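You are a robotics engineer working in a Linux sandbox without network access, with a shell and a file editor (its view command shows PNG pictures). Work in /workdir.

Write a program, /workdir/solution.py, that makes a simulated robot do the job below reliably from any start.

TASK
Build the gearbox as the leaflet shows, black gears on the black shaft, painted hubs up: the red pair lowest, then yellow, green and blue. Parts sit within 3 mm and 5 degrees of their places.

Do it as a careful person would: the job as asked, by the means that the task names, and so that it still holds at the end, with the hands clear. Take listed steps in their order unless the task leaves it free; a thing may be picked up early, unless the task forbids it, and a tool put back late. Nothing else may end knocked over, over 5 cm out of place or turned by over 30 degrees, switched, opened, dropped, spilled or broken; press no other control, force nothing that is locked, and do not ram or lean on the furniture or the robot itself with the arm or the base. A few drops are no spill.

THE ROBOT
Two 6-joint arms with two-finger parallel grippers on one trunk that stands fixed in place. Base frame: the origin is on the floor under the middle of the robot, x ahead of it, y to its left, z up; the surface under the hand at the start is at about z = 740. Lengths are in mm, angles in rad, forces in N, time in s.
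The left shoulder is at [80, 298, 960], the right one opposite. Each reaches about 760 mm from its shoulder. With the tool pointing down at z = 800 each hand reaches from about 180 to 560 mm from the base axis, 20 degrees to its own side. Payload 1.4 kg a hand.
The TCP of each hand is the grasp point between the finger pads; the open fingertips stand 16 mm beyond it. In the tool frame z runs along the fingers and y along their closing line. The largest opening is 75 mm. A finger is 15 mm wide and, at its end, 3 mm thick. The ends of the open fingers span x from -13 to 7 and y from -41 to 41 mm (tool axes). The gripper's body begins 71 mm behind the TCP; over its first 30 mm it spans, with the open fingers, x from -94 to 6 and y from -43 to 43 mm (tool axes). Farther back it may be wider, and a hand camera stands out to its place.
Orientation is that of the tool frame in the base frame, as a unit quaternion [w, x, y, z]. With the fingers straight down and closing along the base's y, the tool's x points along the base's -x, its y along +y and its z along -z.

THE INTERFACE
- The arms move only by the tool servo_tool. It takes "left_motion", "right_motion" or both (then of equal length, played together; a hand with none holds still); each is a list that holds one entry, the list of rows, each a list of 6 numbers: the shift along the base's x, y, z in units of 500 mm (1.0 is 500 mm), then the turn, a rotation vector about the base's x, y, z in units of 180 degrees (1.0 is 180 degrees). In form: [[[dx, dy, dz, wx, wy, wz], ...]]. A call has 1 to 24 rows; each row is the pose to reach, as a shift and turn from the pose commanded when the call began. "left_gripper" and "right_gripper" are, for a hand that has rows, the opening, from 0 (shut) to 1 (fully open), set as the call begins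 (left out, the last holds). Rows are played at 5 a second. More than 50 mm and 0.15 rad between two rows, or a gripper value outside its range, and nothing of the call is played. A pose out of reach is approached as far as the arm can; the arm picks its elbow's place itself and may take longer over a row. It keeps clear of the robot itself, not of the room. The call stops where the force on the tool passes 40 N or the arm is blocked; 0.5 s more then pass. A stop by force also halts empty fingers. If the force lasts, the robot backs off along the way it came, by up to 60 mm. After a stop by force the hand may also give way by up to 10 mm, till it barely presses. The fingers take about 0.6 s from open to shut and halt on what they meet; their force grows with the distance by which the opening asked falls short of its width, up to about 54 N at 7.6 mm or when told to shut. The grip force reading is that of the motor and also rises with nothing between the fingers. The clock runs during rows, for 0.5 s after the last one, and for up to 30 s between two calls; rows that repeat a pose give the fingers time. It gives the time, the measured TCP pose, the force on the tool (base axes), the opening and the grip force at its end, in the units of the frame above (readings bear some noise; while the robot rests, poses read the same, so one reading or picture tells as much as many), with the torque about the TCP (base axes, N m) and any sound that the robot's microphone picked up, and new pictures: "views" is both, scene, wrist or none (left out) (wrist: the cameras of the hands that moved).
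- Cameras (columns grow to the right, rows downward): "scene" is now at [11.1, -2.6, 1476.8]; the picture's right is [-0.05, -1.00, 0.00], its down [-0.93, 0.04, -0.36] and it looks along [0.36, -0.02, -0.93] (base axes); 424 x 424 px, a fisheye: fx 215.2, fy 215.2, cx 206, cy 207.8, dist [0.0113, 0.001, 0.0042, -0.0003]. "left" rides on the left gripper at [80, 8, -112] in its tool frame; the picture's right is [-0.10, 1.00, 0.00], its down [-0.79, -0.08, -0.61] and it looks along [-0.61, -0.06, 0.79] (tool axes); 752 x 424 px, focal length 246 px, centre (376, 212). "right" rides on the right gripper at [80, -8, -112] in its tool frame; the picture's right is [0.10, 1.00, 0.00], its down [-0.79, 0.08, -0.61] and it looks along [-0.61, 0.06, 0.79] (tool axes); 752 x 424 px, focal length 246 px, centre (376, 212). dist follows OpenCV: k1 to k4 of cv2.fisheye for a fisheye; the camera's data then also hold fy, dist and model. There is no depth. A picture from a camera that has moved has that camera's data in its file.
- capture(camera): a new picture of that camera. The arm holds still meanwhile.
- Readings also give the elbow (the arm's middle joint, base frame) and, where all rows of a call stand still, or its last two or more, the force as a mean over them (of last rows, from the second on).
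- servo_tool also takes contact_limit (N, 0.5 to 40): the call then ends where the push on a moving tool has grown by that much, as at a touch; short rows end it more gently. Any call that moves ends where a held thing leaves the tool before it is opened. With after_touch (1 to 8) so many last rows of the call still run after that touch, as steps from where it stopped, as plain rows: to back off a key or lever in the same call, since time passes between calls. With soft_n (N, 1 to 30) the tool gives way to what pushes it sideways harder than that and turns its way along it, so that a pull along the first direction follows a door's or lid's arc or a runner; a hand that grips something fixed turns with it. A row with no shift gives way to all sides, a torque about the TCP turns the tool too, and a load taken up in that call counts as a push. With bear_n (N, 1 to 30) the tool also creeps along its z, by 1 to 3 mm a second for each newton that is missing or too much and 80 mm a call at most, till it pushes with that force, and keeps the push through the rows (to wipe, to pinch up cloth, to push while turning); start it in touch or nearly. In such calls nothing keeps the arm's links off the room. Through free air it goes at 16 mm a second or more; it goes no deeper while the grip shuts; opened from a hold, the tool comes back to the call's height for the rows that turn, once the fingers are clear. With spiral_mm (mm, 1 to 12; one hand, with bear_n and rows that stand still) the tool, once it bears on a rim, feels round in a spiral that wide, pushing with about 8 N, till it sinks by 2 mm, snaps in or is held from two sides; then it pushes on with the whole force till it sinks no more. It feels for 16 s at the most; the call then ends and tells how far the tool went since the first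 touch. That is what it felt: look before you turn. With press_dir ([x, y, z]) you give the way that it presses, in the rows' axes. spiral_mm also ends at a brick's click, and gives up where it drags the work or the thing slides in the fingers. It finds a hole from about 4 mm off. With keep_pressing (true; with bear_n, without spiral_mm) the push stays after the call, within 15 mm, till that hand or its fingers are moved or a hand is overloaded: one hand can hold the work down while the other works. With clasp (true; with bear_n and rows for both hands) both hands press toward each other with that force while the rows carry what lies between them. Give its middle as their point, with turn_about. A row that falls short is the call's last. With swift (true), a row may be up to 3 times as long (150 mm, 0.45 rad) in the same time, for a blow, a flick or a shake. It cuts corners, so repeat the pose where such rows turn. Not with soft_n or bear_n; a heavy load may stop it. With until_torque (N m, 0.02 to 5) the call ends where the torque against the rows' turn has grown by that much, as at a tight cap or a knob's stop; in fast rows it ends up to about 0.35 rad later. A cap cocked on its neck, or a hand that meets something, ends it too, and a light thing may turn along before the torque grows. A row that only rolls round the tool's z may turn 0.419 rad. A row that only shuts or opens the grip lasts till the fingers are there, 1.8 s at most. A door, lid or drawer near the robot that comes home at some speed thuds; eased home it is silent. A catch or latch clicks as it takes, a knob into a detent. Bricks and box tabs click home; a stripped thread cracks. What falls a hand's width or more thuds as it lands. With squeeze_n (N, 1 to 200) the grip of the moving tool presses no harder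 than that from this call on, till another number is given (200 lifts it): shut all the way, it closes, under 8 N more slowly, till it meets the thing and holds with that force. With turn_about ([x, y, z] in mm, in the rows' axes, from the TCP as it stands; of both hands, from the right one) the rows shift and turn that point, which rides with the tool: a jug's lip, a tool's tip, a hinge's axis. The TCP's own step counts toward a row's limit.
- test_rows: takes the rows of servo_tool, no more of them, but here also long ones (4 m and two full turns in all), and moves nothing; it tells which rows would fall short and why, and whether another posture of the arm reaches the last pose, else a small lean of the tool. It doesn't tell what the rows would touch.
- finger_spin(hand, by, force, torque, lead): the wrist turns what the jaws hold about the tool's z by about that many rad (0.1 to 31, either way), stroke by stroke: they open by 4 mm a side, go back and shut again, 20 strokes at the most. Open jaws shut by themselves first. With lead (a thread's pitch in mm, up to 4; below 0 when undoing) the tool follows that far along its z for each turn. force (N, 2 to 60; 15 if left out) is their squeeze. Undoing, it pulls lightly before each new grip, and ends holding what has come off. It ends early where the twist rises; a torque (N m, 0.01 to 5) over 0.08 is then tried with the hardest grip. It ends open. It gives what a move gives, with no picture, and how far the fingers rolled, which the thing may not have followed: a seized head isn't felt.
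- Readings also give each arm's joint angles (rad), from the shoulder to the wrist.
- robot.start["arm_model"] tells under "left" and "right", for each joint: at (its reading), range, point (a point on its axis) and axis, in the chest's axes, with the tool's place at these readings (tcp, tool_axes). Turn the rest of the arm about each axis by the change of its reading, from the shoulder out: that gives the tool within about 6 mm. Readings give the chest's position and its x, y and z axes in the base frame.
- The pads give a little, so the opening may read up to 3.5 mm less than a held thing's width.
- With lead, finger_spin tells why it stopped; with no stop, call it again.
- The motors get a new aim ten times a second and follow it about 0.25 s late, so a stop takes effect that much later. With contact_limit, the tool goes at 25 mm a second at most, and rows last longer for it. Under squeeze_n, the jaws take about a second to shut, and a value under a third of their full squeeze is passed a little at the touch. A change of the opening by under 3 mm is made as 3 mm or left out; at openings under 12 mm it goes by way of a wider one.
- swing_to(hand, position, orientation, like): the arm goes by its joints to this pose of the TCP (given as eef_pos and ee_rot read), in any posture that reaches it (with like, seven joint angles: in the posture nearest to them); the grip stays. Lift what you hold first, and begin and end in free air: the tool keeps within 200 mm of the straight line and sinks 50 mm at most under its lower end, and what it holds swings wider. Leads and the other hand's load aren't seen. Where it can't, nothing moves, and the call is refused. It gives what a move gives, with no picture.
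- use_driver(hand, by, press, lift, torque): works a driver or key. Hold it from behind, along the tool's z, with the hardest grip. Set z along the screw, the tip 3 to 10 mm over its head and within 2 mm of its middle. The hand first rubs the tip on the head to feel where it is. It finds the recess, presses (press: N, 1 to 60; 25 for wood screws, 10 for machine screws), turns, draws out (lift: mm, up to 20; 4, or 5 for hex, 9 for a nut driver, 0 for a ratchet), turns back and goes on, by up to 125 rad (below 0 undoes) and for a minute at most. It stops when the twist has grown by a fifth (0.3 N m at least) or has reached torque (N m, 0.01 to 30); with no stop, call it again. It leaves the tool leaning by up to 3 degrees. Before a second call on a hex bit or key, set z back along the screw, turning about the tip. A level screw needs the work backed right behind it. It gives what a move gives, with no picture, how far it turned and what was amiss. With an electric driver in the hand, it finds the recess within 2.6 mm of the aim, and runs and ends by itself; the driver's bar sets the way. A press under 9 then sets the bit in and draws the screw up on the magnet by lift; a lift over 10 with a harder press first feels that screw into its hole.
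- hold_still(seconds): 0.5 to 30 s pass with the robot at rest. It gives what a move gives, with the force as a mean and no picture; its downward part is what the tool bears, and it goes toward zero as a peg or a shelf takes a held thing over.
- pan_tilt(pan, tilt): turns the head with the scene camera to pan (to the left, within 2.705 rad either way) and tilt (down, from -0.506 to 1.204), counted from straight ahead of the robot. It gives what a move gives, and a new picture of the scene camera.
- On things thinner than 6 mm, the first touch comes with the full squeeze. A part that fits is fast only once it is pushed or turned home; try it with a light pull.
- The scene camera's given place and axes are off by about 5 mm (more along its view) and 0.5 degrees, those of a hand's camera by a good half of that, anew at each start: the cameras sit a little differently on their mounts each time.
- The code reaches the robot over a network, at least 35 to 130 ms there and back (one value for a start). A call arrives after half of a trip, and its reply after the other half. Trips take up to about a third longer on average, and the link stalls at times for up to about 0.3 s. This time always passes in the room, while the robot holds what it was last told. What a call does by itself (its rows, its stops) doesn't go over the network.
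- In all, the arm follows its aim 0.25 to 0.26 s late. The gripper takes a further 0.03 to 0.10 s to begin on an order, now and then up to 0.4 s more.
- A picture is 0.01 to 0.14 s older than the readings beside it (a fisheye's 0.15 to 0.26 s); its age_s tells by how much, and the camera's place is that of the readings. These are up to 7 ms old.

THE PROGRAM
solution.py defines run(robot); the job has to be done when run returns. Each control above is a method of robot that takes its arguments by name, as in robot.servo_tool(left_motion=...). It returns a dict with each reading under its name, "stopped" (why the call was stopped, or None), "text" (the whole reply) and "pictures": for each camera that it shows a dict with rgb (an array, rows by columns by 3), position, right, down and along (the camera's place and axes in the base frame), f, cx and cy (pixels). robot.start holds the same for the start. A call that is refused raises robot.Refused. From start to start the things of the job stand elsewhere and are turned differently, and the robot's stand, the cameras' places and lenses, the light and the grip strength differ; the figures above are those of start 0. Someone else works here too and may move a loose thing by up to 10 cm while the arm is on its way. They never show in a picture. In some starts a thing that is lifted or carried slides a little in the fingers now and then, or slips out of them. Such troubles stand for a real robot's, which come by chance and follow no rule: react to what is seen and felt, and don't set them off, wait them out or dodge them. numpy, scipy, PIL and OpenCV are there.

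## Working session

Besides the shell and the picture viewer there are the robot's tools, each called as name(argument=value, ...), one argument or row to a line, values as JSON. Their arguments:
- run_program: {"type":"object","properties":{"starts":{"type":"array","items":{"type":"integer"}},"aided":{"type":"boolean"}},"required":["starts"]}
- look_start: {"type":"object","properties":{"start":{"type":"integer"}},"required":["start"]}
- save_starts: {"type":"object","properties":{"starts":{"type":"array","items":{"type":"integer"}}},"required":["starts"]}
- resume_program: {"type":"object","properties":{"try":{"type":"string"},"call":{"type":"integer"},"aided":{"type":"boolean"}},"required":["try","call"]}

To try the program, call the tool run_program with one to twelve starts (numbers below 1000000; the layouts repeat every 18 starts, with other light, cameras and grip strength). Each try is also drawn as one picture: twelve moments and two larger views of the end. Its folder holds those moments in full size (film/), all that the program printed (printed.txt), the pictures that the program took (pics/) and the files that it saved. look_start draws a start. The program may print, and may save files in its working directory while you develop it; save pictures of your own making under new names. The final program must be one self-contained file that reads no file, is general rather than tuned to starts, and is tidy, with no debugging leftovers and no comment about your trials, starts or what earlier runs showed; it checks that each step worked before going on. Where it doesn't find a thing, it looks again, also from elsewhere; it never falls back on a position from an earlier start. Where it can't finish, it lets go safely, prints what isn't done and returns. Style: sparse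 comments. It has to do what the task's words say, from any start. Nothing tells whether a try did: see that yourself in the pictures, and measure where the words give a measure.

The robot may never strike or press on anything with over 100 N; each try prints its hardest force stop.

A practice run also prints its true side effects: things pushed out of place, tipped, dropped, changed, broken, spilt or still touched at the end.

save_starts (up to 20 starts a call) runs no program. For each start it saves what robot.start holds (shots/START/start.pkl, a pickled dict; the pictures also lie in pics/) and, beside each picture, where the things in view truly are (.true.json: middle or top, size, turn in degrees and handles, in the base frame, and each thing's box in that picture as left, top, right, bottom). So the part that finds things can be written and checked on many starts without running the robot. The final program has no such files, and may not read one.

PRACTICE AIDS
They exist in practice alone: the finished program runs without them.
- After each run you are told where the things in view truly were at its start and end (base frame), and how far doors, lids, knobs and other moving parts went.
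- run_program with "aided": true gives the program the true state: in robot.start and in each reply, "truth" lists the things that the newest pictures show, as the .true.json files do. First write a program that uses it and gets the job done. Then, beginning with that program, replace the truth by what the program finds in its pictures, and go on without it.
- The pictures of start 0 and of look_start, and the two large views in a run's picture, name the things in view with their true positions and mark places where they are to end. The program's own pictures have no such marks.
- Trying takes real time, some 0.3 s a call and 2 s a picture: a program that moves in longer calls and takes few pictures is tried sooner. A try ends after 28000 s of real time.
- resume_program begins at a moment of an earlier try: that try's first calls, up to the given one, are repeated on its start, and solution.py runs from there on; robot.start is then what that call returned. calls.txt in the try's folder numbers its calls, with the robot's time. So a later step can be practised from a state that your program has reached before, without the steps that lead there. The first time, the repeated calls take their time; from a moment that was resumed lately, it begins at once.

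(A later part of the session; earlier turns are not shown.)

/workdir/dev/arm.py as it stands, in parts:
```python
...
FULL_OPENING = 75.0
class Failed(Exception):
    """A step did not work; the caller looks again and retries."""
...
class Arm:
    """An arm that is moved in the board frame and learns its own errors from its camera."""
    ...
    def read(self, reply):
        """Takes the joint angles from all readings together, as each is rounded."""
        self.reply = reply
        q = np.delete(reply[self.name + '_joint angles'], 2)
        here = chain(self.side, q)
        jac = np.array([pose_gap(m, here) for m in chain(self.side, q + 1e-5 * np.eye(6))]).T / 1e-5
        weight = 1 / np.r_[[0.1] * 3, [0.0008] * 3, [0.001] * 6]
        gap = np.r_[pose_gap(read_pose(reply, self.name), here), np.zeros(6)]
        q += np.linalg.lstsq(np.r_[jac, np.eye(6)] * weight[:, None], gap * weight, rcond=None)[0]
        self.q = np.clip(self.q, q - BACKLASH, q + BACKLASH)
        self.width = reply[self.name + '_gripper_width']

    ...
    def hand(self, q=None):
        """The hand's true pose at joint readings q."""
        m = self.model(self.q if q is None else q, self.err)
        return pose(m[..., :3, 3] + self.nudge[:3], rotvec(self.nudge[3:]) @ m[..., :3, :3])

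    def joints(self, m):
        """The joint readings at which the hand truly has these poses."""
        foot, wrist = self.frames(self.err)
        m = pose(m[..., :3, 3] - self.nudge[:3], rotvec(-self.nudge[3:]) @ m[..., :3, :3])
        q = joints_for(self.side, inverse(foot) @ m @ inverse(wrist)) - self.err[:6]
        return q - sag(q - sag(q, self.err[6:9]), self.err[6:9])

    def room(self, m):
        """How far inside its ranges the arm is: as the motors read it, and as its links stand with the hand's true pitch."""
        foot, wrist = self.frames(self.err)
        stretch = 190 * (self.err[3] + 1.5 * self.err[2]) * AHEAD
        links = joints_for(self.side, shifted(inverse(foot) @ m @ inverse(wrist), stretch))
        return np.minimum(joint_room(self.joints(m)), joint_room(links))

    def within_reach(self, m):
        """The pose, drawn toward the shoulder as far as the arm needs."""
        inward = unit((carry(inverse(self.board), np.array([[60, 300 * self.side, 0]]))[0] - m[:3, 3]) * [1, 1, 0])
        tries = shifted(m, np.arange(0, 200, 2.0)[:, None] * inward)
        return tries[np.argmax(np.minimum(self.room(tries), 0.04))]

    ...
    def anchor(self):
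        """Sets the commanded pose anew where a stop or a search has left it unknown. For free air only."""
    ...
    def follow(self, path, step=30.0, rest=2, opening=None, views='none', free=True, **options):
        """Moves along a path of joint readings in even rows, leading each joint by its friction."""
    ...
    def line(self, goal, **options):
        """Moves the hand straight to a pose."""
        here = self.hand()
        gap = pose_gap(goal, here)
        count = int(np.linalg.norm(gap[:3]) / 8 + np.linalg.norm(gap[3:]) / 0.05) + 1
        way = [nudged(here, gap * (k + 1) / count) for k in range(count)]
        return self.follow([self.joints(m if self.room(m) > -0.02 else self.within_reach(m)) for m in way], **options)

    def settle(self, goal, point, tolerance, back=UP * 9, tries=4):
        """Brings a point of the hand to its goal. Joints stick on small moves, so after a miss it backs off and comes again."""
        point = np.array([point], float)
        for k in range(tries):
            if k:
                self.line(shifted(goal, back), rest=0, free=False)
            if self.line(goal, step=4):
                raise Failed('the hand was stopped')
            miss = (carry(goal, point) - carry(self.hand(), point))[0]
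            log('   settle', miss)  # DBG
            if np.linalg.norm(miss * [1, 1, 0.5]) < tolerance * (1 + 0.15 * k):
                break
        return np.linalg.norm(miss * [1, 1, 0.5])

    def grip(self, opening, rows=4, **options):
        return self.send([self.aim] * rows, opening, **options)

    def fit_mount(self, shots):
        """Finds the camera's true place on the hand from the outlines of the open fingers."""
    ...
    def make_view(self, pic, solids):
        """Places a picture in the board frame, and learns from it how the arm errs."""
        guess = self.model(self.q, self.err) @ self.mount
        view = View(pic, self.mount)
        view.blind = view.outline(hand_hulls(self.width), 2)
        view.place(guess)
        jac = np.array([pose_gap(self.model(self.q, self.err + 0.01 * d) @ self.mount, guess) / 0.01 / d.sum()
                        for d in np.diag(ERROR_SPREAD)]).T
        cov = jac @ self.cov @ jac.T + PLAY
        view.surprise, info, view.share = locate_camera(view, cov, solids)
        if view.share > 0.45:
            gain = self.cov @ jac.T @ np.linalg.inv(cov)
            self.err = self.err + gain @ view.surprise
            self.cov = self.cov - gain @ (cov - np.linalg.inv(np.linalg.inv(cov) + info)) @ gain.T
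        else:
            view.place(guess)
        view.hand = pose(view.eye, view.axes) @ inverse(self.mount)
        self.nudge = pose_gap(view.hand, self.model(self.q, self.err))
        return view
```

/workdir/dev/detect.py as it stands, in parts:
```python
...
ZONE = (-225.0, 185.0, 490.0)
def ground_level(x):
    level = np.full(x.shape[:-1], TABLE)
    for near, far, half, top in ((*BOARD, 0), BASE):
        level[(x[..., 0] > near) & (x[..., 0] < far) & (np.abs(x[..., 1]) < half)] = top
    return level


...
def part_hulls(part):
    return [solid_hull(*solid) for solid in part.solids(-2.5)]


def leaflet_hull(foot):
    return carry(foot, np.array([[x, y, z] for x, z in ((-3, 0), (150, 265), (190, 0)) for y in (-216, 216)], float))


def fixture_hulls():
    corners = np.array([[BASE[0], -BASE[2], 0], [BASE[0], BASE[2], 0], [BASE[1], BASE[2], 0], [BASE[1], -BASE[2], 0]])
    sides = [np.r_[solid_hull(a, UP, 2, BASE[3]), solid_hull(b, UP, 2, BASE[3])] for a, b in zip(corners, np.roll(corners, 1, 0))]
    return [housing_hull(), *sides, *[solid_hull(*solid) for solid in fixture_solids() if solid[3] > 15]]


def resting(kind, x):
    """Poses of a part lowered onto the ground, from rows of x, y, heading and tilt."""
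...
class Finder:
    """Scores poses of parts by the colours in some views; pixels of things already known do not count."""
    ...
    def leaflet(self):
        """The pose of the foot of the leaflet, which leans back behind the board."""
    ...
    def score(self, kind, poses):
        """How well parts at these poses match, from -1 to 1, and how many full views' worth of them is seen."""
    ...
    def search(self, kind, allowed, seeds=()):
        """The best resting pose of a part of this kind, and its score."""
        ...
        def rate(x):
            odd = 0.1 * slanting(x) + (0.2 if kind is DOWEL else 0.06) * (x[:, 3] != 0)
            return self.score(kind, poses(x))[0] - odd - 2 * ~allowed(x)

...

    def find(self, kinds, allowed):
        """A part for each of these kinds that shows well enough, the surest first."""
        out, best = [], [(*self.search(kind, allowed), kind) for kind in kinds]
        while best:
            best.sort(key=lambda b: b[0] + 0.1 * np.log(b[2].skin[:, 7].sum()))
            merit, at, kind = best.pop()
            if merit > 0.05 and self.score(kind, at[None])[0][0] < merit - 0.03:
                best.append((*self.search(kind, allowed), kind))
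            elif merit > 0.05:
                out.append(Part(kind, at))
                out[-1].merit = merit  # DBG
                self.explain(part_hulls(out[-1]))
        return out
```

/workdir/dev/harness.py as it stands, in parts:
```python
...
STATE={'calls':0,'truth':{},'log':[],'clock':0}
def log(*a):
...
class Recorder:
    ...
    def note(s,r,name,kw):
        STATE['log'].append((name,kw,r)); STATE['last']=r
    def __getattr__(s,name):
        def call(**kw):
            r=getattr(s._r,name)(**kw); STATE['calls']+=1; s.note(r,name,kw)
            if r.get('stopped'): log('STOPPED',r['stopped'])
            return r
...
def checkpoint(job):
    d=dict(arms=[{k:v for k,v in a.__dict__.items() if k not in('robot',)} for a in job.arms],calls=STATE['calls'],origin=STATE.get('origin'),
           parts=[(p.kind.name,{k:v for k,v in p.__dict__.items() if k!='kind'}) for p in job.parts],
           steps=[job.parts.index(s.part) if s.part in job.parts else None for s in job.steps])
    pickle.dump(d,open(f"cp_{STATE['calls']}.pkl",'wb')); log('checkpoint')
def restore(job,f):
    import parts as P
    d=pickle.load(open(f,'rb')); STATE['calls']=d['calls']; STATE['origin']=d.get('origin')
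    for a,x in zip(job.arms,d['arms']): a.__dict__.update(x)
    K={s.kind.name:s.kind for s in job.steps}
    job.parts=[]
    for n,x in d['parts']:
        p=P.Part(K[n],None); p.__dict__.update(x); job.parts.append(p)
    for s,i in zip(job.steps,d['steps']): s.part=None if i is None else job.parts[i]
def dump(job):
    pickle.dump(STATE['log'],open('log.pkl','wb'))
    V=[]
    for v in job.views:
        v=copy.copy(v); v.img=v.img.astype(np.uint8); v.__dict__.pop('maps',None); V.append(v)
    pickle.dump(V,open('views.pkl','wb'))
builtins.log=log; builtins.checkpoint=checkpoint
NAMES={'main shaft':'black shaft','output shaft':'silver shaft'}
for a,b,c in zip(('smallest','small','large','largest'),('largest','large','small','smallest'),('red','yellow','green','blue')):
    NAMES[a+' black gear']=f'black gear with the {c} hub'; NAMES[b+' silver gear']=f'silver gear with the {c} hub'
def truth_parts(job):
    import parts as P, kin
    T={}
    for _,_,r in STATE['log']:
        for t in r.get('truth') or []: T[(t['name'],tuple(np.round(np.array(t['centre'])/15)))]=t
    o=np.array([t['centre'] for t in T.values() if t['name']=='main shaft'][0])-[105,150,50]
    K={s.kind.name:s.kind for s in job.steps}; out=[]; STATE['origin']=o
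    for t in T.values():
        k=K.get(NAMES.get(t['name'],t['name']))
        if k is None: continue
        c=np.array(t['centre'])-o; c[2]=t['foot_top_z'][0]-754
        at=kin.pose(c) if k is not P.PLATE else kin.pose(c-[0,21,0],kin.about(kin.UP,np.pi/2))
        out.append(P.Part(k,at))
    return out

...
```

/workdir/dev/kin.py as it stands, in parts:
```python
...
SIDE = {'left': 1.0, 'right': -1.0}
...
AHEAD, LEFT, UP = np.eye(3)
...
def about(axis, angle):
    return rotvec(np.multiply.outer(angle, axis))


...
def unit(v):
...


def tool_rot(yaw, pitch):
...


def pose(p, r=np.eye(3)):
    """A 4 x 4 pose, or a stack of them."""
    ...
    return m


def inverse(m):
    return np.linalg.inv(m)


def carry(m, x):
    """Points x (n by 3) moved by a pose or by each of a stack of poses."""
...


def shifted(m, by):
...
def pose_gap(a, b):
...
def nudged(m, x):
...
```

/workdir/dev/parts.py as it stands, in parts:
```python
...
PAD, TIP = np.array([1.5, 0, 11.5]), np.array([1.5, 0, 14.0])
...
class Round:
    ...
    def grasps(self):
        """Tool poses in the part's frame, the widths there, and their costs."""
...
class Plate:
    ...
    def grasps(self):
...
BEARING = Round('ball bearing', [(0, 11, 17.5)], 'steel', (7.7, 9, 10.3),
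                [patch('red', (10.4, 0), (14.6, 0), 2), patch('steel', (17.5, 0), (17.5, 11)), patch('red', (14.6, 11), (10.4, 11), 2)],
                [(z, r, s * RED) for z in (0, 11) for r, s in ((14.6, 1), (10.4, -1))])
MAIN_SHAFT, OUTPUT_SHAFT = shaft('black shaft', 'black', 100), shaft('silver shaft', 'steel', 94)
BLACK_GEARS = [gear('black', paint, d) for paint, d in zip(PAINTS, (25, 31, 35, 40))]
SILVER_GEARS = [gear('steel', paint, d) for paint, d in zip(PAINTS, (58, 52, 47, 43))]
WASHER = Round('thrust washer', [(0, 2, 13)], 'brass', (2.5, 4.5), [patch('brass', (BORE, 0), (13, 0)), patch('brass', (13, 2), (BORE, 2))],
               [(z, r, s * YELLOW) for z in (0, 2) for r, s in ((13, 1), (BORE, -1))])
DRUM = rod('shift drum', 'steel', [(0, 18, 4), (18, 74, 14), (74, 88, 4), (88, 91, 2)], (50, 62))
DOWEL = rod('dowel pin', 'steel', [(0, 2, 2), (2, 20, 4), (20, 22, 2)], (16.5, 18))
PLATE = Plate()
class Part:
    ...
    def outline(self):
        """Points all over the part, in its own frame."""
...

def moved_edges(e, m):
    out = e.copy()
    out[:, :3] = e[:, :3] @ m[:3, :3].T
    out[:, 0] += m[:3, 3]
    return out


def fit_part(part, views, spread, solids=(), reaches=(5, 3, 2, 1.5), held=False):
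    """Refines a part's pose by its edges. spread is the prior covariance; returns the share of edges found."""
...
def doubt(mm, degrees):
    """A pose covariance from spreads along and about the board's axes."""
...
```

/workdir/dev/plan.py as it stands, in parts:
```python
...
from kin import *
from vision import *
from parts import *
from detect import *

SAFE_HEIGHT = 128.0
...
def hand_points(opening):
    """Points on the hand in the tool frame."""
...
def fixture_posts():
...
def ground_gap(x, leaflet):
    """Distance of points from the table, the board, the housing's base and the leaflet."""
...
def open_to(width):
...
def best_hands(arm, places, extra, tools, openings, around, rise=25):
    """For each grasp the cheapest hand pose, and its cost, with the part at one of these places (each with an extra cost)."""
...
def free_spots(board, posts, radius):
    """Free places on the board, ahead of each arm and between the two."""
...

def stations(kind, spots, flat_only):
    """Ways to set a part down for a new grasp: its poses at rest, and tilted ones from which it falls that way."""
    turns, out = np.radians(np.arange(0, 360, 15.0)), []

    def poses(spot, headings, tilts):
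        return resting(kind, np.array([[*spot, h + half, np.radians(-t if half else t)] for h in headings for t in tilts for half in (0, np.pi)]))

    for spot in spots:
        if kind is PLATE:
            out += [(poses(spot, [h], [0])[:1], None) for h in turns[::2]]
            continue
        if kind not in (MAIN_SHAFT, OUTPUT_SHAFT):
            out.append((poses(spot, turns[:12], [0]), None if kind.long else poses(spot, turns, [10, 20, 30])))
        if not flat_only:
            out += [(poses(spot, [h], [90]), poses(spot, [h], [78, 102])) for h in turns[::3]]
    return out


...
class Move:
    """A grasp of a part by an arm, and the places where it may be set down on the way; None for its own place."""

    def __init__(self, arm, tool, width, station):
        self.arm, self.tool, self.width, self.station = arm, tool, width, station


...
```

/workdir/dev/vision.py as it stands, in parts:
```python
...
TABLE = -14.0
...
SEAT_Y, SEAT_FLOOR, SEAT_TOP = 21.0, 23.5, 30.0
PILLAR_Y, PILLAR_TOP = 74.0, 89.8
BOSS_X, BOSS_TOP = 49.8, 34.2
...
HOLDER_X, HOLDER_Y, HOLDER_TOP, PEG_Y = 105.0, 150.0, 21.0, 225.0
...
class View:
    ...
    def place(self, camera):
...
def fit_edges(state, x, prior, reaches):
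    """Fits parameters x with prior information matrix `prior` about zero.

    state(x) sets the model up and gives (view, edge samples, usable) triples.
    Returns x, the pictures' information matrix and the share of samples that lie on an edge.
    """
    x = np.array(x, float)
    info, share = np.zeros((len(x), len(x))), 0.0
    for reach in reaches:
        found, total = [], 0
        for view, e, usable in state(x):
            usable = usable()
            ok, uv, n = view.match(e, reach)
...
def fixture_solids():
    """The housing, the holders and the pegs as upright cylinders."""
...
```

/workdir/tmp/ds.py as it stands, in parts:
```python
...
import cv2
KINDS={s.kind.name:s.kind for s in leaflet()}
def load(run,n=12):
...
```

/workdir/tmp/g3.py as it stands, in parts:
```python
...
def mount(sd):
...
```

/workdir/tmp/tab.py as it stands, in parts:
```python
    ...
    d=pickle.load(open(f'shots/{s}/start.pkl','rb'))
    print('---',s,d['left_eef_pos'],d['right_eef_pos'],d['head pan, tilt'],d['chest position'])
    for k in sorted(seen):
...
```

```bash
cd /workdir; python - <<'E'
s=open('dev/plan.py').read()
s=s[:s.index("def stations(")]+'''def stations(kind, board, posts, level_only):
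    """Ways to set a part down for a new grasp: its poses at rest, and slanting ones from which it falls that way."""
    turns, out = np.radians(np.arange(0, 360, 15.0)), []
    for spot in free_spots(board, posts, max(kind.radius, kind.height / 2)):
        def poses(headings, tilts):
            return resting(kind, np.array([[*spot, h + half, np.radians(-t if half else t)] for h in headings for t in tilts for half in (0, np.pi)]))

        if kind is PLATE:
            out += [(poses([h], [0])[:1], poses([h], [3])) for h in turns[::2]]
        else:
            out.append((poses(turns[:12], [0]), poses(turns, [1] if kind.long else [10, 20, 30])))
        if not level_only:
            out += [(poses([h], [90]), poses([h], [78, 102])) for h in turns[::3]]
    return out


def falls(places):
    """The cost of letting a part go at a slant."""
    return 2 * np.abs(np.sin(2 * np.arccos(np.clip(places[:, 2, 2], -1, 1))))


class Move:
    """An arm takes a part at the pose start with this grasp and brings it to end: its own place, or one on the way that it rests at."""

    def __init__(self, arm, tool, width, start, end, rest):
        self.arm, self.tool, self.width, self.start, self.end, self.rest = arm, tool, width, start, end, rest


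def plan_move(arms, part, step, around, shake):
    """The first move of the cheapest way to the part's place, or None. shake(n) varies the costs of the grasps."""
    kind = part.kind
    tools, widths, own = kind.grasps()
    own = own + shake(len(tools))

    def table(places, extra=0.0, wanted=None, openings=open_to(widths), rise=25):
        cost, hands = np.full((len(arms), len(tools)), np.inf), np.zeros((len(arms), len(tools), 4, 4))
        for k, arm in enumerate(arms):
            g = np.arange(len(tools)) if wanted is None else np.flatnonzero(wanted[k])
            if len(g):
                cost[k, g], hands[k, g] = best_hands(arm, places, extra, tools[g], openings[g], around, rise)
        return cost, hands

    def into_place(wanted):
        cost, hands = table(*step.places(), wanted, widths + 6, step.depth + 10)
        return cost + 2 * own, hands

    def set_down(rest, slanting):
        take, hands = table(rest)
        drop, others = table(slanting, falls(slanting), ~np.isfinite(take))
        return take, np.minimum(take, drop) + own + 2.5, np.where(np.isfinite(take)[..., None, None], hands, others)

    pick, grips = table(part.at @ kind.spins)
    ways = [(*into_place(np.isfinite(pick) & (kind.long or part.tilt < 8)), None)]
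    if (pick + ways[0][0]).min() > 4.5:
        options = stations(kind, arms[0].board, around[0], part.tilt < 60)
        takes, puts, ends = zip(*[set_down(*option) for option in options])
        ready = [take if kind.long or rest[0, 2, 2] > 0.9 else take + np.inf for take, (rest, _) in zip(takes, options)]
        to_go = np.min(ready + into_place(np.isfinite(ready).any(0))[0], (1, 2))
        for _ in range(2):
            to_go = np.minimum(to_go, np.min(takes + np.min(puts + to_go[:, None, None], 0), (1, 2)))
        ways += [(put + more, hands, rest[0]) for put, more, hands, (rest, _) in zip(puts, to_go, ends, options)]
    cost, hands, rest = min(ways, key=lambda way: (pick + way[0]).min())
    k, g = np.unravel_index((pick + cost).argmin(), cost.shape)
    log('plan', arms[k].name, 'cost', (pick + cost)[k, g], 'pick', pick[k, g], 'pitch', np.degrees(np.arctan2(tools[g, 0, 2], -tools[g, 2, 2])), 'width', widths[g], 'own', own[g], 'via', None if rest is None else rest[:3, 2:].T.ravel())  # DBG
    if np.isfinite((pick + cost)[k, g]):
        return Move(arms[k], tools[g], widths[g], grips[k, g] @ inverse(tools[g]), hands[k, g] @ inverse(tools[g]), rest)
    return None
'''
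open('dev/plan.py','w').write(s)

s=open('dev/detect.py').read()
s=s.replace("def find(self, kinds, allowed):","def find(self, kinds, allowed, least):").replace("merit > 0.05","merit > least")
s=s.replace("(0.2 if kind is DOWEL else 0.06) * (x[:, 3] != 0)","(0.2 if kind is DOWEL else 0.05) * np.minimum(np.abs(x[:, 3]), 1.6 + 1.4 * (x[:, 3] > 2)) / 1.6")
s=s.replace("np.minimum(np.abs(x[:, 3]), 1.6 + 1.4 * (x[:, 3] > 2)) / 1.6","np.ceil(x[:, 4] / 2)")
s=s.replace("out[-1].merit = merit  # DBG","log('found', kind.name, merit, out[-1].centre, out[-1].tilt)  # DBG")
open('dev/detect.py','w').write(s)

s=open('dev/arm.py').read()
old=s[s.index("    def settle("):s.index("    def grip(")]
new='''    def settle(self, goal, point, tolerance, back=UP * 9, tries=4):
        """Brings a point of the hand to its goal. Joints stick on small moves, so after a miss it backs off and comes again."""
        point = np.array([point], float)
        for k in range(tries):
            if k:
                self.line(shifted(goal, back), rest=0, free=False)
            drift = self.drift.copy()
            stopped = self.line(goal, step=4)
            miss = (carry(goal, point) - carry(self.hand(), point))[0]
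            log('   settle', miss)  # DBG
            if stopped or (k and miss[2] < -4):
                self.drift = drift
                raise Failed('something is in the way')
            if np.linalg.norm(miss * [1, 1, 0.5]) < tolerance * (1 + 0.15 * k):
                break

'''
s=s.replace(old,new)
s=s.replace("        view.hand = pose(view.eye","        view.call, view.arm, view.width = STATE['calls'], self.name, self.width  # DBG\n        view.hand = pose(view.eye").replace("from vision import *\n","from vision import *\nfrom harness import STATE  # DBG\n")
open('dev/arm.py','w').write(s)
E
cat > dev/job.py <<'E'
import numpy as np
from kin import *
from vision import *
from arm import *
from parts import *
from detect import *
from plan import *

SHAFT_FOOT, BEARING_FOOT, DRUM_FOOT, DOWEL_FOOT = 14.0, 24.0, 14.3, 81.0
BEARING_TOP = BEARING_FOOT + BEARING.height
# Parts that come in holders; each is taken to be there only if it shows there.
HOLDERS = [(MAIN_SHAFT, pose([HOLDER_X, HOLDER_Y, 0])), (OUTPUT_SHAFT, pose([HOLDER_X, -HOLDER_Y, 0])), (WASHER, pose([HOLDER_X, PEG_Y, 8])),
           (WASHER, pose([HOLDER_X, -PEG_Y, 8])), (PLATE, pose([-60, 330, 9], about(UP, np.pi / 2)))]
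PARKED = np.array([-0.55, 0.1, 1.75, 1.35, 1.57, 0.0])
# The direction, in the tool frame, of the strip that a hand's camera sees below the fingers.
SIGHT = unit([-0.28, 0, 0.96])
LOOKOUTS = [(-140, 120, -0.3), (-140, 350, 0.3), (80, 360, -0.3), (80, 150, 0.35)]


class Step:
    """One part's place: where its foot ends, at what height it engages, and how far it may slide down by itself."""

    def __init__(self, kind, x, y, z, entry, slide=0.0, onto=None):
        self.kind, self.at, self.depth, self.slide, self.onto = kind, pose([x, y, z]), entry - z, slide, onto
        self.part = None

    def places(self):
        """The poses at which the part may be let go, and their costs."""
        lifts = np.array([h for h in (0, 2, 4, 7, 12, 20, 30, 42) if h <= self.slide], float)
        return shifted(self.at @ self.kind.spins, lifts[:, None, None] * UP).reshape(-1, 4, 4), np.repeat(0.03 * lifts, len(self.kind.spins))


def leaflet_steps():
    steps = [Step(BEARING, 0, s * SEAT_Y, BEARING_FOOT, SEAT_TOP, 2.5) for s in (1, -1)]
    shafts = [Step(kind, 0, s * SEAT_Y, SHAFT_FOOT, BEARING_TOP) for kind, s in ((MAIN_SHAFT, 1), (OUTPUT_SHAFT, -1))]
    steps += shafts
    for level, pair in enumerate([*zip(BLACK_GEARS, SILVER_GEARS), (WASHER, WASHER)]):
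        z = BEARING_TOP + 13 * level
        for kind, shaft_step in zip(pair, shafts):
            top = SHAFT_FOOT + shaft_step.kind.height
            steps.append(Step(kind, *shaft_step.at[:2, 3], z, top, max(top - z - 16, 6), shaft_step))
    steps.append(Step(DRUM, BOSS_X, 0, DRUM_FOOT, BOSS_TOP))
    steps += [Step(DOWEL, 0, s * PILLAR_Y, DOWEL_FOOT, PILLAR_TOP, 2) for s in (1, -1)]
    return steps + [Step(PLATE, 0, 0, PILLAR_TOP, SHAFT_FOOT + MAIN_SHAFT.height)]


def must(stopped):
    if stopped:
        raise Failed(f'the arm was stopped ({stopped})')


class Cell:
    """The arms, what is known to lie around them, and safe ways to move and look."""

    def __init__(self, robot):
        self.robot = robot
        self.arms = [Arm(robot, name, robot.start) for name in SIDE]
        self.parts, self.leaflet = [], pose([165, -55, TABLE])
        self.held, self.holder, self.in_hand = None, None, np.eye(4)

    def solids(self, but=None):
        return fixture_solids() + [s for part in self.parts if part is not but for s in part.solids()]

    def around(self, but):
        return np.concatenate([fixture_posts(), *[part.posts() for part in self.parts if part is not but]]), self.leaflet

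    def finder(self, views, but=None):
        hulls = [hull for part in self.parts if part is not but for hull in part_hulls(part)]
        return Finder(views, [*fixture_hulls(), leaflet_hull(self.leaflet), *hulls])

    def look(self, arm):
        if arm.name not in arm.reply.get('pictures', {}):
            arm.grip(None, 1, views='wrist')
        if self.held:
            self.held.at = self.holder.hand() @ self.in_hand
        view = arm.make_view(arm.reply['pictures'][arm.name], self.solids())
        keep_view(view)  # DBG
        return view

    def carried_points(self, arm):
        points = hand_points(arm.width)
        return np.r_[points, carry(self.in_hand, self.held.outline())] if self.held and arm is self.holder else points

    def aloft(self, arm, hand):
        """The pose above this one at which the hand and its load clear everything."""
        low = carry(hand, self.carried_points(arm))[:, 2].min()
        return arm.within_reach(shifted(hand, UP * max(SAFE_HEIGHT - low, 0)))

    def rise(self, arm):
        above = self.aloft(arm, arm.hand())
        if above[2, 3] > arm.hand()[2, 3] + 4:
            must(arm.line(above, rest=0))

    def sweep(self, arm, q, **options):
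        path, points = np.linspace(arm.q, q, 25)[1:], self.carried_points(arm)
        for _ in range(40):
            x = carry(arm.hand(path), points)
            low = (x[..., 2].min(1) < SAFE_HEIGHT - 6) | (ground_gap(x, self.leaflet).min(1) < 20)
            if not low[:-1].any():
                break
            path[:-1, 1] -= 0.01 * low[:-1]
        must(arm.follow(path, step=36, **options))

    def park(self, arm):
        if np.abs(arm.q - PARKED).max() > 0.1:
            self.rise(arm)
            self.sweep(arm, PARKED, rest=0)

    def swing(self, arm, hand, **options):
        """Rises clear of everything and goes by the joints to a pose that is clear too."""
        self.park(self.arms[arm is self.arms[0]])
        self.rise(arm)
        arm.anchor()
        self.sweep(arm, arm.joints(hand), **options)

    def travel(self, arm, hand, **options):
        above = self.aloft(arm, hand)
        if above[2, 3] < hand[2, 3] + 4:
            self.swing(arm, above, **options)
        else:
            self.swing(arm, above, rest=0)
            must(arm.line(arm.within_reach(hand), **options))

    def view_pose(self, arm, point, turn, distance):
        """A hand pose, clear of everything, from which the camera sees this point."""
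        to = carry(arm.board, np.array([point], float))[0] - [60, 300 * arm.side, 0]
        turns = inverse(arm.board)[:3, :3] @ tool_rot(np.arctan2(to[1], to[0]) + turn, np.radians(np.arange(-10, 60, 5)))
        hands = pose(point - turns @ (distance * SIGHT + arm.mount[:3, 3]), turns)
        return self.aloft(arm, hands[np.argmax(np.minimum(arm.room(hands), 0.13))])

    def look_at(self, arm, point, turn):
        self.swing(arm, self.view_pose(arm, point, turn, 280), views='wrist', opening=FULL_OPENING)
        return self.look(arm)

    def look_around(self, point, turns):
        arm = self.arms[int(carry(self.arms[0].board, point[None])[0, 1] < 0)]
        return [self.look_at(arm, point, turn) for turn in turns]

    def survey(self, arm, shift=0):
        return [self.look_at(arm, [x + shift, arm.side * (y + shift), 0], arm.side * turn * (-1 if shift else 1)) for x, y, turn in LOOKOUTS]

    def find_board(self):
        for arm in self.arms:
            must(arm.follow(np.linspace(arm.q, PARKED, 10)[1:], opening=FULL_OPENING, rest=0))
        for pan in (0.0, 0.3, -0.3):
            board, quality = find_board(self.robot.pan_tilt(pan=pan, tilt=1.0)['pictures']['scene'])
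            if quality > 0.5:
                for arm in self.arms:
                    arm.board = board
                return
        raise Failed('the board is not in sight')

    def calibrate(self, arm):
        shots, views = [], []
        for turn, distance in ((0.3 * arm.side, 330), (-0.4 * arm.side, 300)):
            self.swing(arm, self.view_pose(arm, [0, 0, 20], turn, distance), views='wrist')
            shots.append(arm.reply)
        share = arm.fit_mount([(reply['pictures'][arm.name], reply[arm.name + '_gripper_width']) for reply in shots])
        log('mount', share, arm.mount[:3, 3])  # DBG
        for reply in shots:
            arm.read(reply)
            views.append(self.look(arm))
        return views


class Job(Cell):
    def __init__(self, robot):
        super().__init__(robot)
        self.steps, self.decoys = leaflet_steps(), []
        self.random, self.mishaps = np.random.default_rng(0), 0

    def missing(self):
        kinds = [step.kind for step in self.steps]
        for part in self.parts:
            kinds.remove(part.kind)
        return kinds

    def allowed(self, x):
        ok = (x[..., 0] > ZONE[0]) & (x[..., 0] < ZONE[1]) & (np.abs(x[..., 1]) < ZONE[2])
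        for spot in self.decoys:
            ok &= np.linalg.norm(x[..., :2] - spot[:2], axis=-1) > 8
        return ok

    def take_stock(self):
        self.find_board()
        views = [view for arm in self.arms[::-1] for view in self.calibrate(arm) + self.survey(arm)]
        self.leaflet = Finder(views, fixture_hulls()).leaflet()
        finder = self.finder(views)
        self.parts = [Part(kind, at) for kind, at in HOLDERS if finder.score(kind, at[None])[0][0] > 0.15]
        self.parts += self.finder(views).find(self.missing(), self.allowed, 0.1)

    def review(self, views, least):
        """Drops the loose parts that new views no longer show, and finds those that are missing."""
        for part in [part for part in self.parts if not part.fitted]:
            quality, seen = self.finder(views, part).score(part.kind, part.at[None])
            if seen[0] > 0.8 and quality[0] < 0.08:
                log('gone', part.kind.name, part.centre, quality, seen)  # DBG
                self.parts.remove(part)
        self.parts += self.finder(views).find(self.missing(), self.allowed, least)

    def seek(self, kind, near=None):
        """Looks for a missing part: first where it was last, then everywhere, then everywhere from other sides."""
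        views = [] if near is None else self.look_around(near * [1, 1, 0], (-0.5, 0.5))
        for least, shift in ((0.3, None), (0.18, 0), (0.08, 35)):
            if shift is not None:
                views = views[-8:] + [view for arm in self.arms for view in self.survey(arm, shift)]
            if views:
                self.review(views, least)
            if kind not in self.missing():
                return True
        return False

    def sight(self, part, views):
        """Brings a loose part's pose up to date from close views; it fails if the part is not as it was planned for."""
        kind, before, centre = part.kind, part.at, part.centre
        finder = self.finder(views if part.tilt > 2 else views[-1:], part)

        def rate():
            return finder.score(kind, part.at[None])[0][0]

        def refine():
            rough, quality = part.at, rate()
            share = fit_part(part, views[-1:], doubt([3, 3, 0.3], [0.3, 0.3, 3 if kind is PLATE else 0.01]), self.solids(part))
            log('   refine', quality, rate(), 'share', share, part.centre - centre)  # DBG
            if share > 0.35 and rate() > max(quality - 0.12, 0.2):
                return True
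            part.at = rough
            return False

        if finder.score(kind, before[None])[1][0] < 0.15 or (part.tilt < 2 and refine()):
            return
        merit, at = finder.search(kind, lambda x: self.allowed(x) & (np.linalg.norm(x[..., :2] - centre[:2], axis=-1) < 125), centre[:2])
        log('   search', rate(), merit, Part(kind, at).centre, Part(kind, at).tilt)  # DBG
        if max(merit, rate()) < 0.12:
            self.parts.remove(part)
            self.decoys.append(centre)
            self.seek(kind, centre)
            raise Failed(f'the {kind.name} was not where it had been seen')
        if finder.score(kind, at[None])[0][0] > rate() + 0.02 and merit > rate() - 0.1:
            part.at = at if kind is PLATE else aligned(at, before)
            if part.tilt < 2:
                refine()
        if np.linalg.norm(part.centre - centre) > 7 or np.linalg.norm(pose_gap(part.at, before)[3:]) > 0.25:
            raise Failed(f'the {kind.name} has moved')

    def pick(self, part, move):
        arm, part.at = move.arm, move.start
        self.swing(arm, self.aloft(arm, part.at @ move.tool), views='wrist', opening=open_to(move.width))
        views = [self.look(arm)]
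        self.sight(part, views)
        must(arm.line(arm.within_reach(shifted(part.at @ move.tool, UP * 35)), views='wrist'))
        self.sight(part, views + [self.look(arm)])
        goal = part.at @ move.tool
        if part.kind is WASHER and part.at[2, 3] < ground_level(part.centre[None])[0] + 2:
            goal = shifted(goal, -UP * (1 + ground_gap(carry(goal, hand_points(arm.width)), self.leaflet).min()))
        back = unit(UP - goal[:3, 1] * goal[2, 1])
        must(arm.line(shifted(goal, back * 12), step=12))
        arm.settle(goal, PAD, 1.0, back * 9)
        arm.grip(0, 6)
        log('gripped', arm.width, move.width, pose_gap(arm.hand(), goal)[:3])  # DBG
        truth_of(part, 'at grip')  # DBG
        if abs(arm.width - move.width + 1) > 4:
            arm.grip(open_to(move.width))
            raise Failed(f'the fingers missed the {part.kind.name}')
        self.held, self.holder, self.in_hand = part, arm, inverse(arm.hand()) @ part.at
        self.in_hand[1, 3] -= (self.in_hand @ move.tool @ np.r_[PAD, 1])[1]
        must(arm.line(shifted(arm.hand(), back * 25), step=8, rest=0))

    def held_pose(self):
        return self.holder.hand() @ self.in_hand

    def measure_held(self, view):
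        """Finds how the part really sits in the fingers; where it has slid, by trying places nearby."""
        part, axes, best = self.held, np.kron(np.eye(2), view.hand[:3, :3]), (-1.0, None)
        slides = [[x, 0, z, 0, turn, 0] for x in (0, -4, 4) for z in (0, -4, 4, 8) for turn in (0, -0.2, 0.2)]
        for k, slide in enumerate(slides):
            part.at = view.hand @ nudged(pose(PAD), np.array(slide)) @ pose(-PAD) @ self.in_hand
            share = fit_part(part, [view], axes @ doubt([2, 0.5, 2], [1, 3, 1]) @ axes.T, held=True) - 0.12 * (k > 0)
            best = max(best, (share, inverse(view.hand) @ part.at), key=lambda b: b[0])
            if best[0] > 0.7:
                break
        log('in hand', best[0], k, pose_gap(best[1], self.in_hand)[:3], np.degrees(pose_gap(best[1], self.in_hand)[3:]))  # DBG
        if best[0] > 0.25:
            self.in_hand = best[1]
        part.at = view.hand @ self.in_hand
        truth_of(part, 'in hand')  # DBG

    def best_place(self, places, extra, rise=25):
        arm = self.holder
        cost, hands = best_hands(arm, places, extra, inverse(self.in_hand)[None], np.array([arm.width + 6]), self.around(self.held), rise)
        return cost[0], hands[0] @ self.in_hand

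    def let_go(self, **options):
        arm, self.held = self.holder, None
        arm.grip(arm.width + 8)
        must(arm.line(arm.within_reach(shifted(arm.hand(), UP * 45)), step=12, **options))

    def set_down(self, end, rest):
        arm, part = self.holder, self.held
        self.travel(arm, shifted(end, UP * 25) @ inverse(self.in_hand), views='wrist')
        view = self.look(arm)
        if part.kind.long:
            self.measure_held(view)
        arm.line(shifted(end, UP * 6) @ inverse(self.in_hand), step=10)
        arm.line(shifted(end, -UP * 2) @ inverse(self.in_hand), step=3, free=False, contact_limit=10)
        log('set down', self.held_pose()[:3, 3], end[:3, 3])  # DBG
        part.at = rest
        self.let_go(rest=0)

    def put_aside(self):
        """Sets the held part down at a free spot, in whatever way the grasp allows."""
        part, posts = self.held, self.around(self.held)[0]
        ways = []
        for rest, slanting in stations(part.kind, self.holder.board, posts, part.kind is PLATE):
            places = np.r_[rest, slanting]
            cost, end = self.best_place(places, falls(places) + 2 - 2 * abs(rest[0, 2, 2]))
            ways.append((cost, end if np.isfinite(cost) else rest[0], rest[0]))
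        cost, end, rest = min(ways, key=lambda way: way[0])
        if not np.isfinite(cost):
            end = pose(rest[:3, 3], self.held_pose()[:3, :3])
            end[2, 3] -= carry(end @ inverse(self.in_hand), self.carried_points(self.holder))[:, 2].min()
        self.set_down(end, rest)

    def insert(self, step, end):
        """One try at bringing the held part into its place. Tells whether it is in far enough to be let go."""
        arm, part = self.holder, self.held
        entry = shifted(end, UP * (step.at[2, 3] + step.depth - end[2, 3]))
        self.travel(arm, shifted(entry, UP * 22) @ inverse(self.in_hand), views='wrist')
        view, planned = self.look(arm), self.in_hand
        self.measure_held(view)
        if np.linalg.norm(pose_gap(self.in_hand, planned)[3:]) > 0.15:
            return False
        if step.onto:
            shaft_part = step.onto.part
            shaft_part.at = step.onto.at
            share = fit_part(shaft_part, [view], doubt([0.5, 0.5, 0.3], [0.8, 0.8, 0.01]), self.solids(shaft_part))
            entry[:2, 3] = carry(shaft_part.at, UP[None] * shaft_part.kind.height)[0, :2]
            log('shaft top', share, entry[:2, 3])  # DBG
        tool = inverse(self.in_hand)
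        arm.settle(shifted(entry, UP * 2) @ tool, self.in_hand[:3, 3], 0.8)
        first = shifted(entry, -UP * min(5, entry[2, 3] - end[2, 3] + 1))
        stopped = arm.line(first @ tool, step=2, free=False)
        log('entered', stopped, self.held_pose()[:3, 3], arm.reply[arm.name + '_force'])  # DBG
        if self.held_pose()[2, 3] > entry[2, 3] - 2.5:
            arm.grip(None, 3, bear_n=10, spiral_mm=4, press_dir=[0, 0, -1])
            log('spiral', self.held_pose()[:3, 3], arm.reply[arm.name + '_force'], arm.reply['text'].split('head pan')[1][20:])  # DBG
        enough = end[2, 3] + 2.5 if step.onto is None else entry[2, 3] - 7
        for _ in range(2):
            stopped = arm.line(shifted(end, -UP * 4) @ tool, step=4, free=False, contact_limit=14)
            log('down', stopped, self.held_pose()[:3, 3], 'end', end[2, 3], arm.reply[arm.name + '_force'])  # DBG
            if not self.holding():
                raise Failed(f'the {part.kind.name} slipped out')
            if self.held_pose()[2, 3] < enough:
                return True
        must(arm.line(shifted(entry, UP * 15) @ tool, step=8, rest=0, free=False))
        return False

    def fit(self, step, end):
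        arm, part = self.holder, self.held
        for _ in range(3):
            if self.insert(step, end):
                break
            cost, end = self.best_place(*step.places(), step.depth + 10)
            if not np.isfinite(cost):
                raise Failed(f'the {part.kind.name} has shifted in the fingers')
        else:
            raise Failed(f'the {part.kind.name} did not go in')
        part.at, part.fitted, step.part = step.at, True, part
        self.let_go(views='wrist')
        self.check(step, [self.look(arm)])

    def rests_at(self, step, views):
        """How well the fitted part shows on its way in, and how far above its place."""
        part, best = step.part, (-1.0, 0.0)
        for lift in np.arange(0, step.depth + 3, 4.0):
            part.at = shifted(step.at, UP * lift)
            share = fit_part(part, views, doubt([0.7, 0.7, 2], [1, 1, 1]), self.solids(part), (3, 2, 1.5)) - 0.15 * (lift > 0)
            best = max(best, (share, part.at[2, 3] - step.at[2, 3]))
            if best[0] > 0.6:
                break
        part.at = step.at
        log('placed', *best)  # DBG
        truth_of(part, 'placed')  # DBG
        return best

    def check(self, step, views):
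        """Makes sure by sight that the part sits in its place; if not, it counts as loose again."""
        part = step.part
        share, lift = self.rests_at(step, views)
        if share < 0.3 or lift > 2:
            share, lift = self.rests_at(step, self.look_around(part.centre, (-0.5, 0.5)))
        if share > 0.3 and lift > 2.5:
            part.at, part.fitted, step.part = shifted(step.at, UP * lift), False, None
            raise Failed(f'the {part.kind.name} is not all the way down')
        if share < 0.2:
            self.parts.remove(part)
            if self.seek(part.kind):
                step.part = None
                raise Failed(f'the {part.kind.name} fell off')
            self.parts.append(part)

    def holding(self):
        return self.held is not None and self.holder.width > 3

    def recover(self):
        """After a failed move: finds a part that has fallen, or sets down one that is still held."""
        if self.held:
            self.holder.grip(None, 3)
        if self.holding():
            self.put_aside()
        elif self.held:
            part, near, self.held = self.held, self.held_pose()[:3, 3], None
            self.parts.remove(part)
            self.decoys = []
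            self.seek(part.kind, near)

    def advance(self, step):
        """Makes one move toward finishing the step. Tells whether there is any point in going on."""
        if step.kind in self.missing() and not any(p.kind is step.kind and not p.fitted for p in self.parts):
            self.seek(step.kind)
        loose = [part for part in self.parts if part.kind is step.kind and not part.fitted]
        for part in sorted(loose, key=lambda p: np.linalg.norm(p.centre - 5 * step.at[:3, 3])):
            log('=====', step.kind.name, part.centre, part.tilt)  # DBG
            move = plan_move(self.arms, part, step, self.around(part), lambda n: self.random.random(n) * 0.5 * max(self.mishaps - 1, 0))
            if move:
                self.pick(part, move)
                self.fit(step, move.end) if move.rest is None else self.set_down(move.end, move.rest)
                return
        for part in loose:
            self.parts.remove(part)
        if loose:
            self.seek(step.kind, loose[0].centre)
        raise Failed(f'no {step.kind.name} can be taken')

    def build(self):
        for step in self.steps:
            self.mishaps, self.decoys = 0, []
            for _ in range(14):
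                if step.part:
                    break
                try:
                    self.recover()
                    self.advance(step)
                except (Failed, self.robot.Refused) as trouble:
                    log('FAILED', trouble)  # DBG
                    self.mishaps += 1
                    if self.mishaps > 8:
                        break
                checkpoint(self)  # DBG
            if not step.part:
                return

    def finish(self):
        for action in (lambda: self.holding() and self.put_aside(), *[lambda arm=arm: self.park(arm) for arm in self.arms]):
            try:
                action()
            except (Failed, self.robot.Refused) as trouble:
                print('While clearing up:', trouble)
        undone = [step.kind.name for step in self.steps if not step.part]
        print('Not fitted: ' + ', '.join(undone) if undone else 'The gearbox is built.')
E
python - <<'E'
s=open('/workdir/dev/parts.py').read()
s=s.replace('''def moved_edges(''','''def aligned(at, like):
    """The pose of a turned part, spun about its axis to come nearest to another pose."""
    r = at[:3, :3].T @ like[:3, :3]
    return at @ pose(np.zeros(3), about(UP, np.arctan2(r[1, 0] - r[0, 1], r[0, 0] + r[1, 1])))


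def moved_edges(''')
open('/workdir/dev/parts.py','w').write(s)
s=open('/workdir/dev/harness.py').read()
s=s.replace("        STATE['log'].append((name,kw,r)); STATE['last']=r\n","""        STATE['last']=r; r={k:v for k,v in r.items() if k!='pictures'}; STATE['log'].append((name,kw,r))
        if STATE.get('origin') is None:
            for t in r.get('truth') or []:
                if t['name']=='main shaft': STATE['origin']=np.array(t['centre'])-[105,150,49.5]
""")
s=s.replace("log('STOPPED',r['stopped'])","log('STOPPED',r['stopped'],r['clock'])")
s=s.replace("if k not in('robot',)} for a in job.arms]","if k not in('robot','reply')} for a in job.arms],leaflet=job.leaflet,in_hand=job.in_hand,held=job.parts.index(job.held) if job.held else None,holder=job.arms.index(job.holder) if job.holder else 0")
s=s.replace("""    for s,i in zip(job.steps,d['steps']): s.part""","""    job.leaflet,job.in_hand,job.holder=d['leaflet'],d['in_hand'],job.arms[d['holder']]; job.held=None if d['held'] is None else job.parts[d['held']]
    for s,i in zip(job.steps,d['steps']): s.part""")
s=s.replace("log('checkpoint')","log('checkpoint',STATE['last']['clock']); dump(job)")
old=s[s.index("def dump(job):"):s.index("builtins.log=log")]
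s=s.replace(old,'''def dump(job):
    pickle.dump(STATE['log'],open('log.pkl','wb')); pickle.dump(STATE.setdefault('views',[]),open('views.pkl','wb'))
def keep_view(view):
    v=copy.copy(view); v.img=v.blind=v.maps=None; STATE.setdefault('views',[]).append(v)
    if v.share<.7 or np.abs(v.surprise[:3]).max()>2.5: log('view',len(STATE['views'])-1,v.arm,'share',v.share,v.surprise[:3],np.degrees(v.surprise[3:]))
def truth_of(part,what):
    for _,_,r in STATE['log'][::-1]:
        if r.get('truth') is not None: break
    T=[t for t in r.get('truth') or [] if NAMES.get(t['name'],t['name'])==part.kind.name]
    if T and STATE.get('origin') is not None:
        t=min(T,key=lambda t:np.linalg.norm(np.array(t['centre'])-STATE['origin']-part.centre))
        log('   truth',what,(np.array(t['centre'])-STATE['origin']-part.centre).round(1),[v for k,v in t.items() if 'tilt' in k or 'tip' in k])
builtins.keep_view=keep_view; builtins.truth_of=truth_of
''')
s=s[:s.index("def truth_parts(job):")]
open('/workdir/dev/harness.py','w').write(s)
E
cat > solution.py <<'E'
import sys,traceback,os,glob
os.environ['OPENBLAS_NUM_THREADS']='1'
sys.path.insert(0,'/workdir/dev')
from harness import *
from job import *
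cv2.setNumThreads(1)
def run(robot):
    job=Job(Recorder(robot))
    try:
        if robot.start['clock']>1: restore(job,open('/workdir/tmp/resume.txt').read().strip())
        else: job.take_stock(); checkpoint(job)
        job.build(); job.finish()
    except Exception: traceback.print_exc(file=sys.stdout); log(traceback.format_exc())
    dump(job)
E
sed -i 's/leaflet()/leaflet_steps()/' tmp/ds.py; python -c "import solution"; python - <<'E'
import pickle
L=pickle.load(open('/workdir/runs/016_start19/log.pkl','rb'))
print([t for t in L[7][2]['truth']][:2]); print([t for _,_,r in L for t in r.get('truth') or [] if t['name']=='smallest black gear'][0])
E
```

```text
[{'name': 'ball bearing', 'centre': [384.0, -34.0, 759.0], 'size': [35.0, 35.0, 11.0], 'yaw': -76.0, 'tilt': 0, 'foot_top_z': [754.0, 765.0]}, {'name': 'main shaft', 'centre': [624.0, 60.0, 804.0], 'size': [15.0, 15.0, 100.0], 'yaw': -90.0, 'tilt': 0, 'foot_top_z': [754.0, 854.0]}]
{'name': 'smallest black gear', 'centre': [431.0, 342.0, 752.0], 'size': [25.0, 25.0, 13.0], 'yaw': 178.0, 'tilt': 90, 'foot_top_z': [735.0, 769.0]}
```

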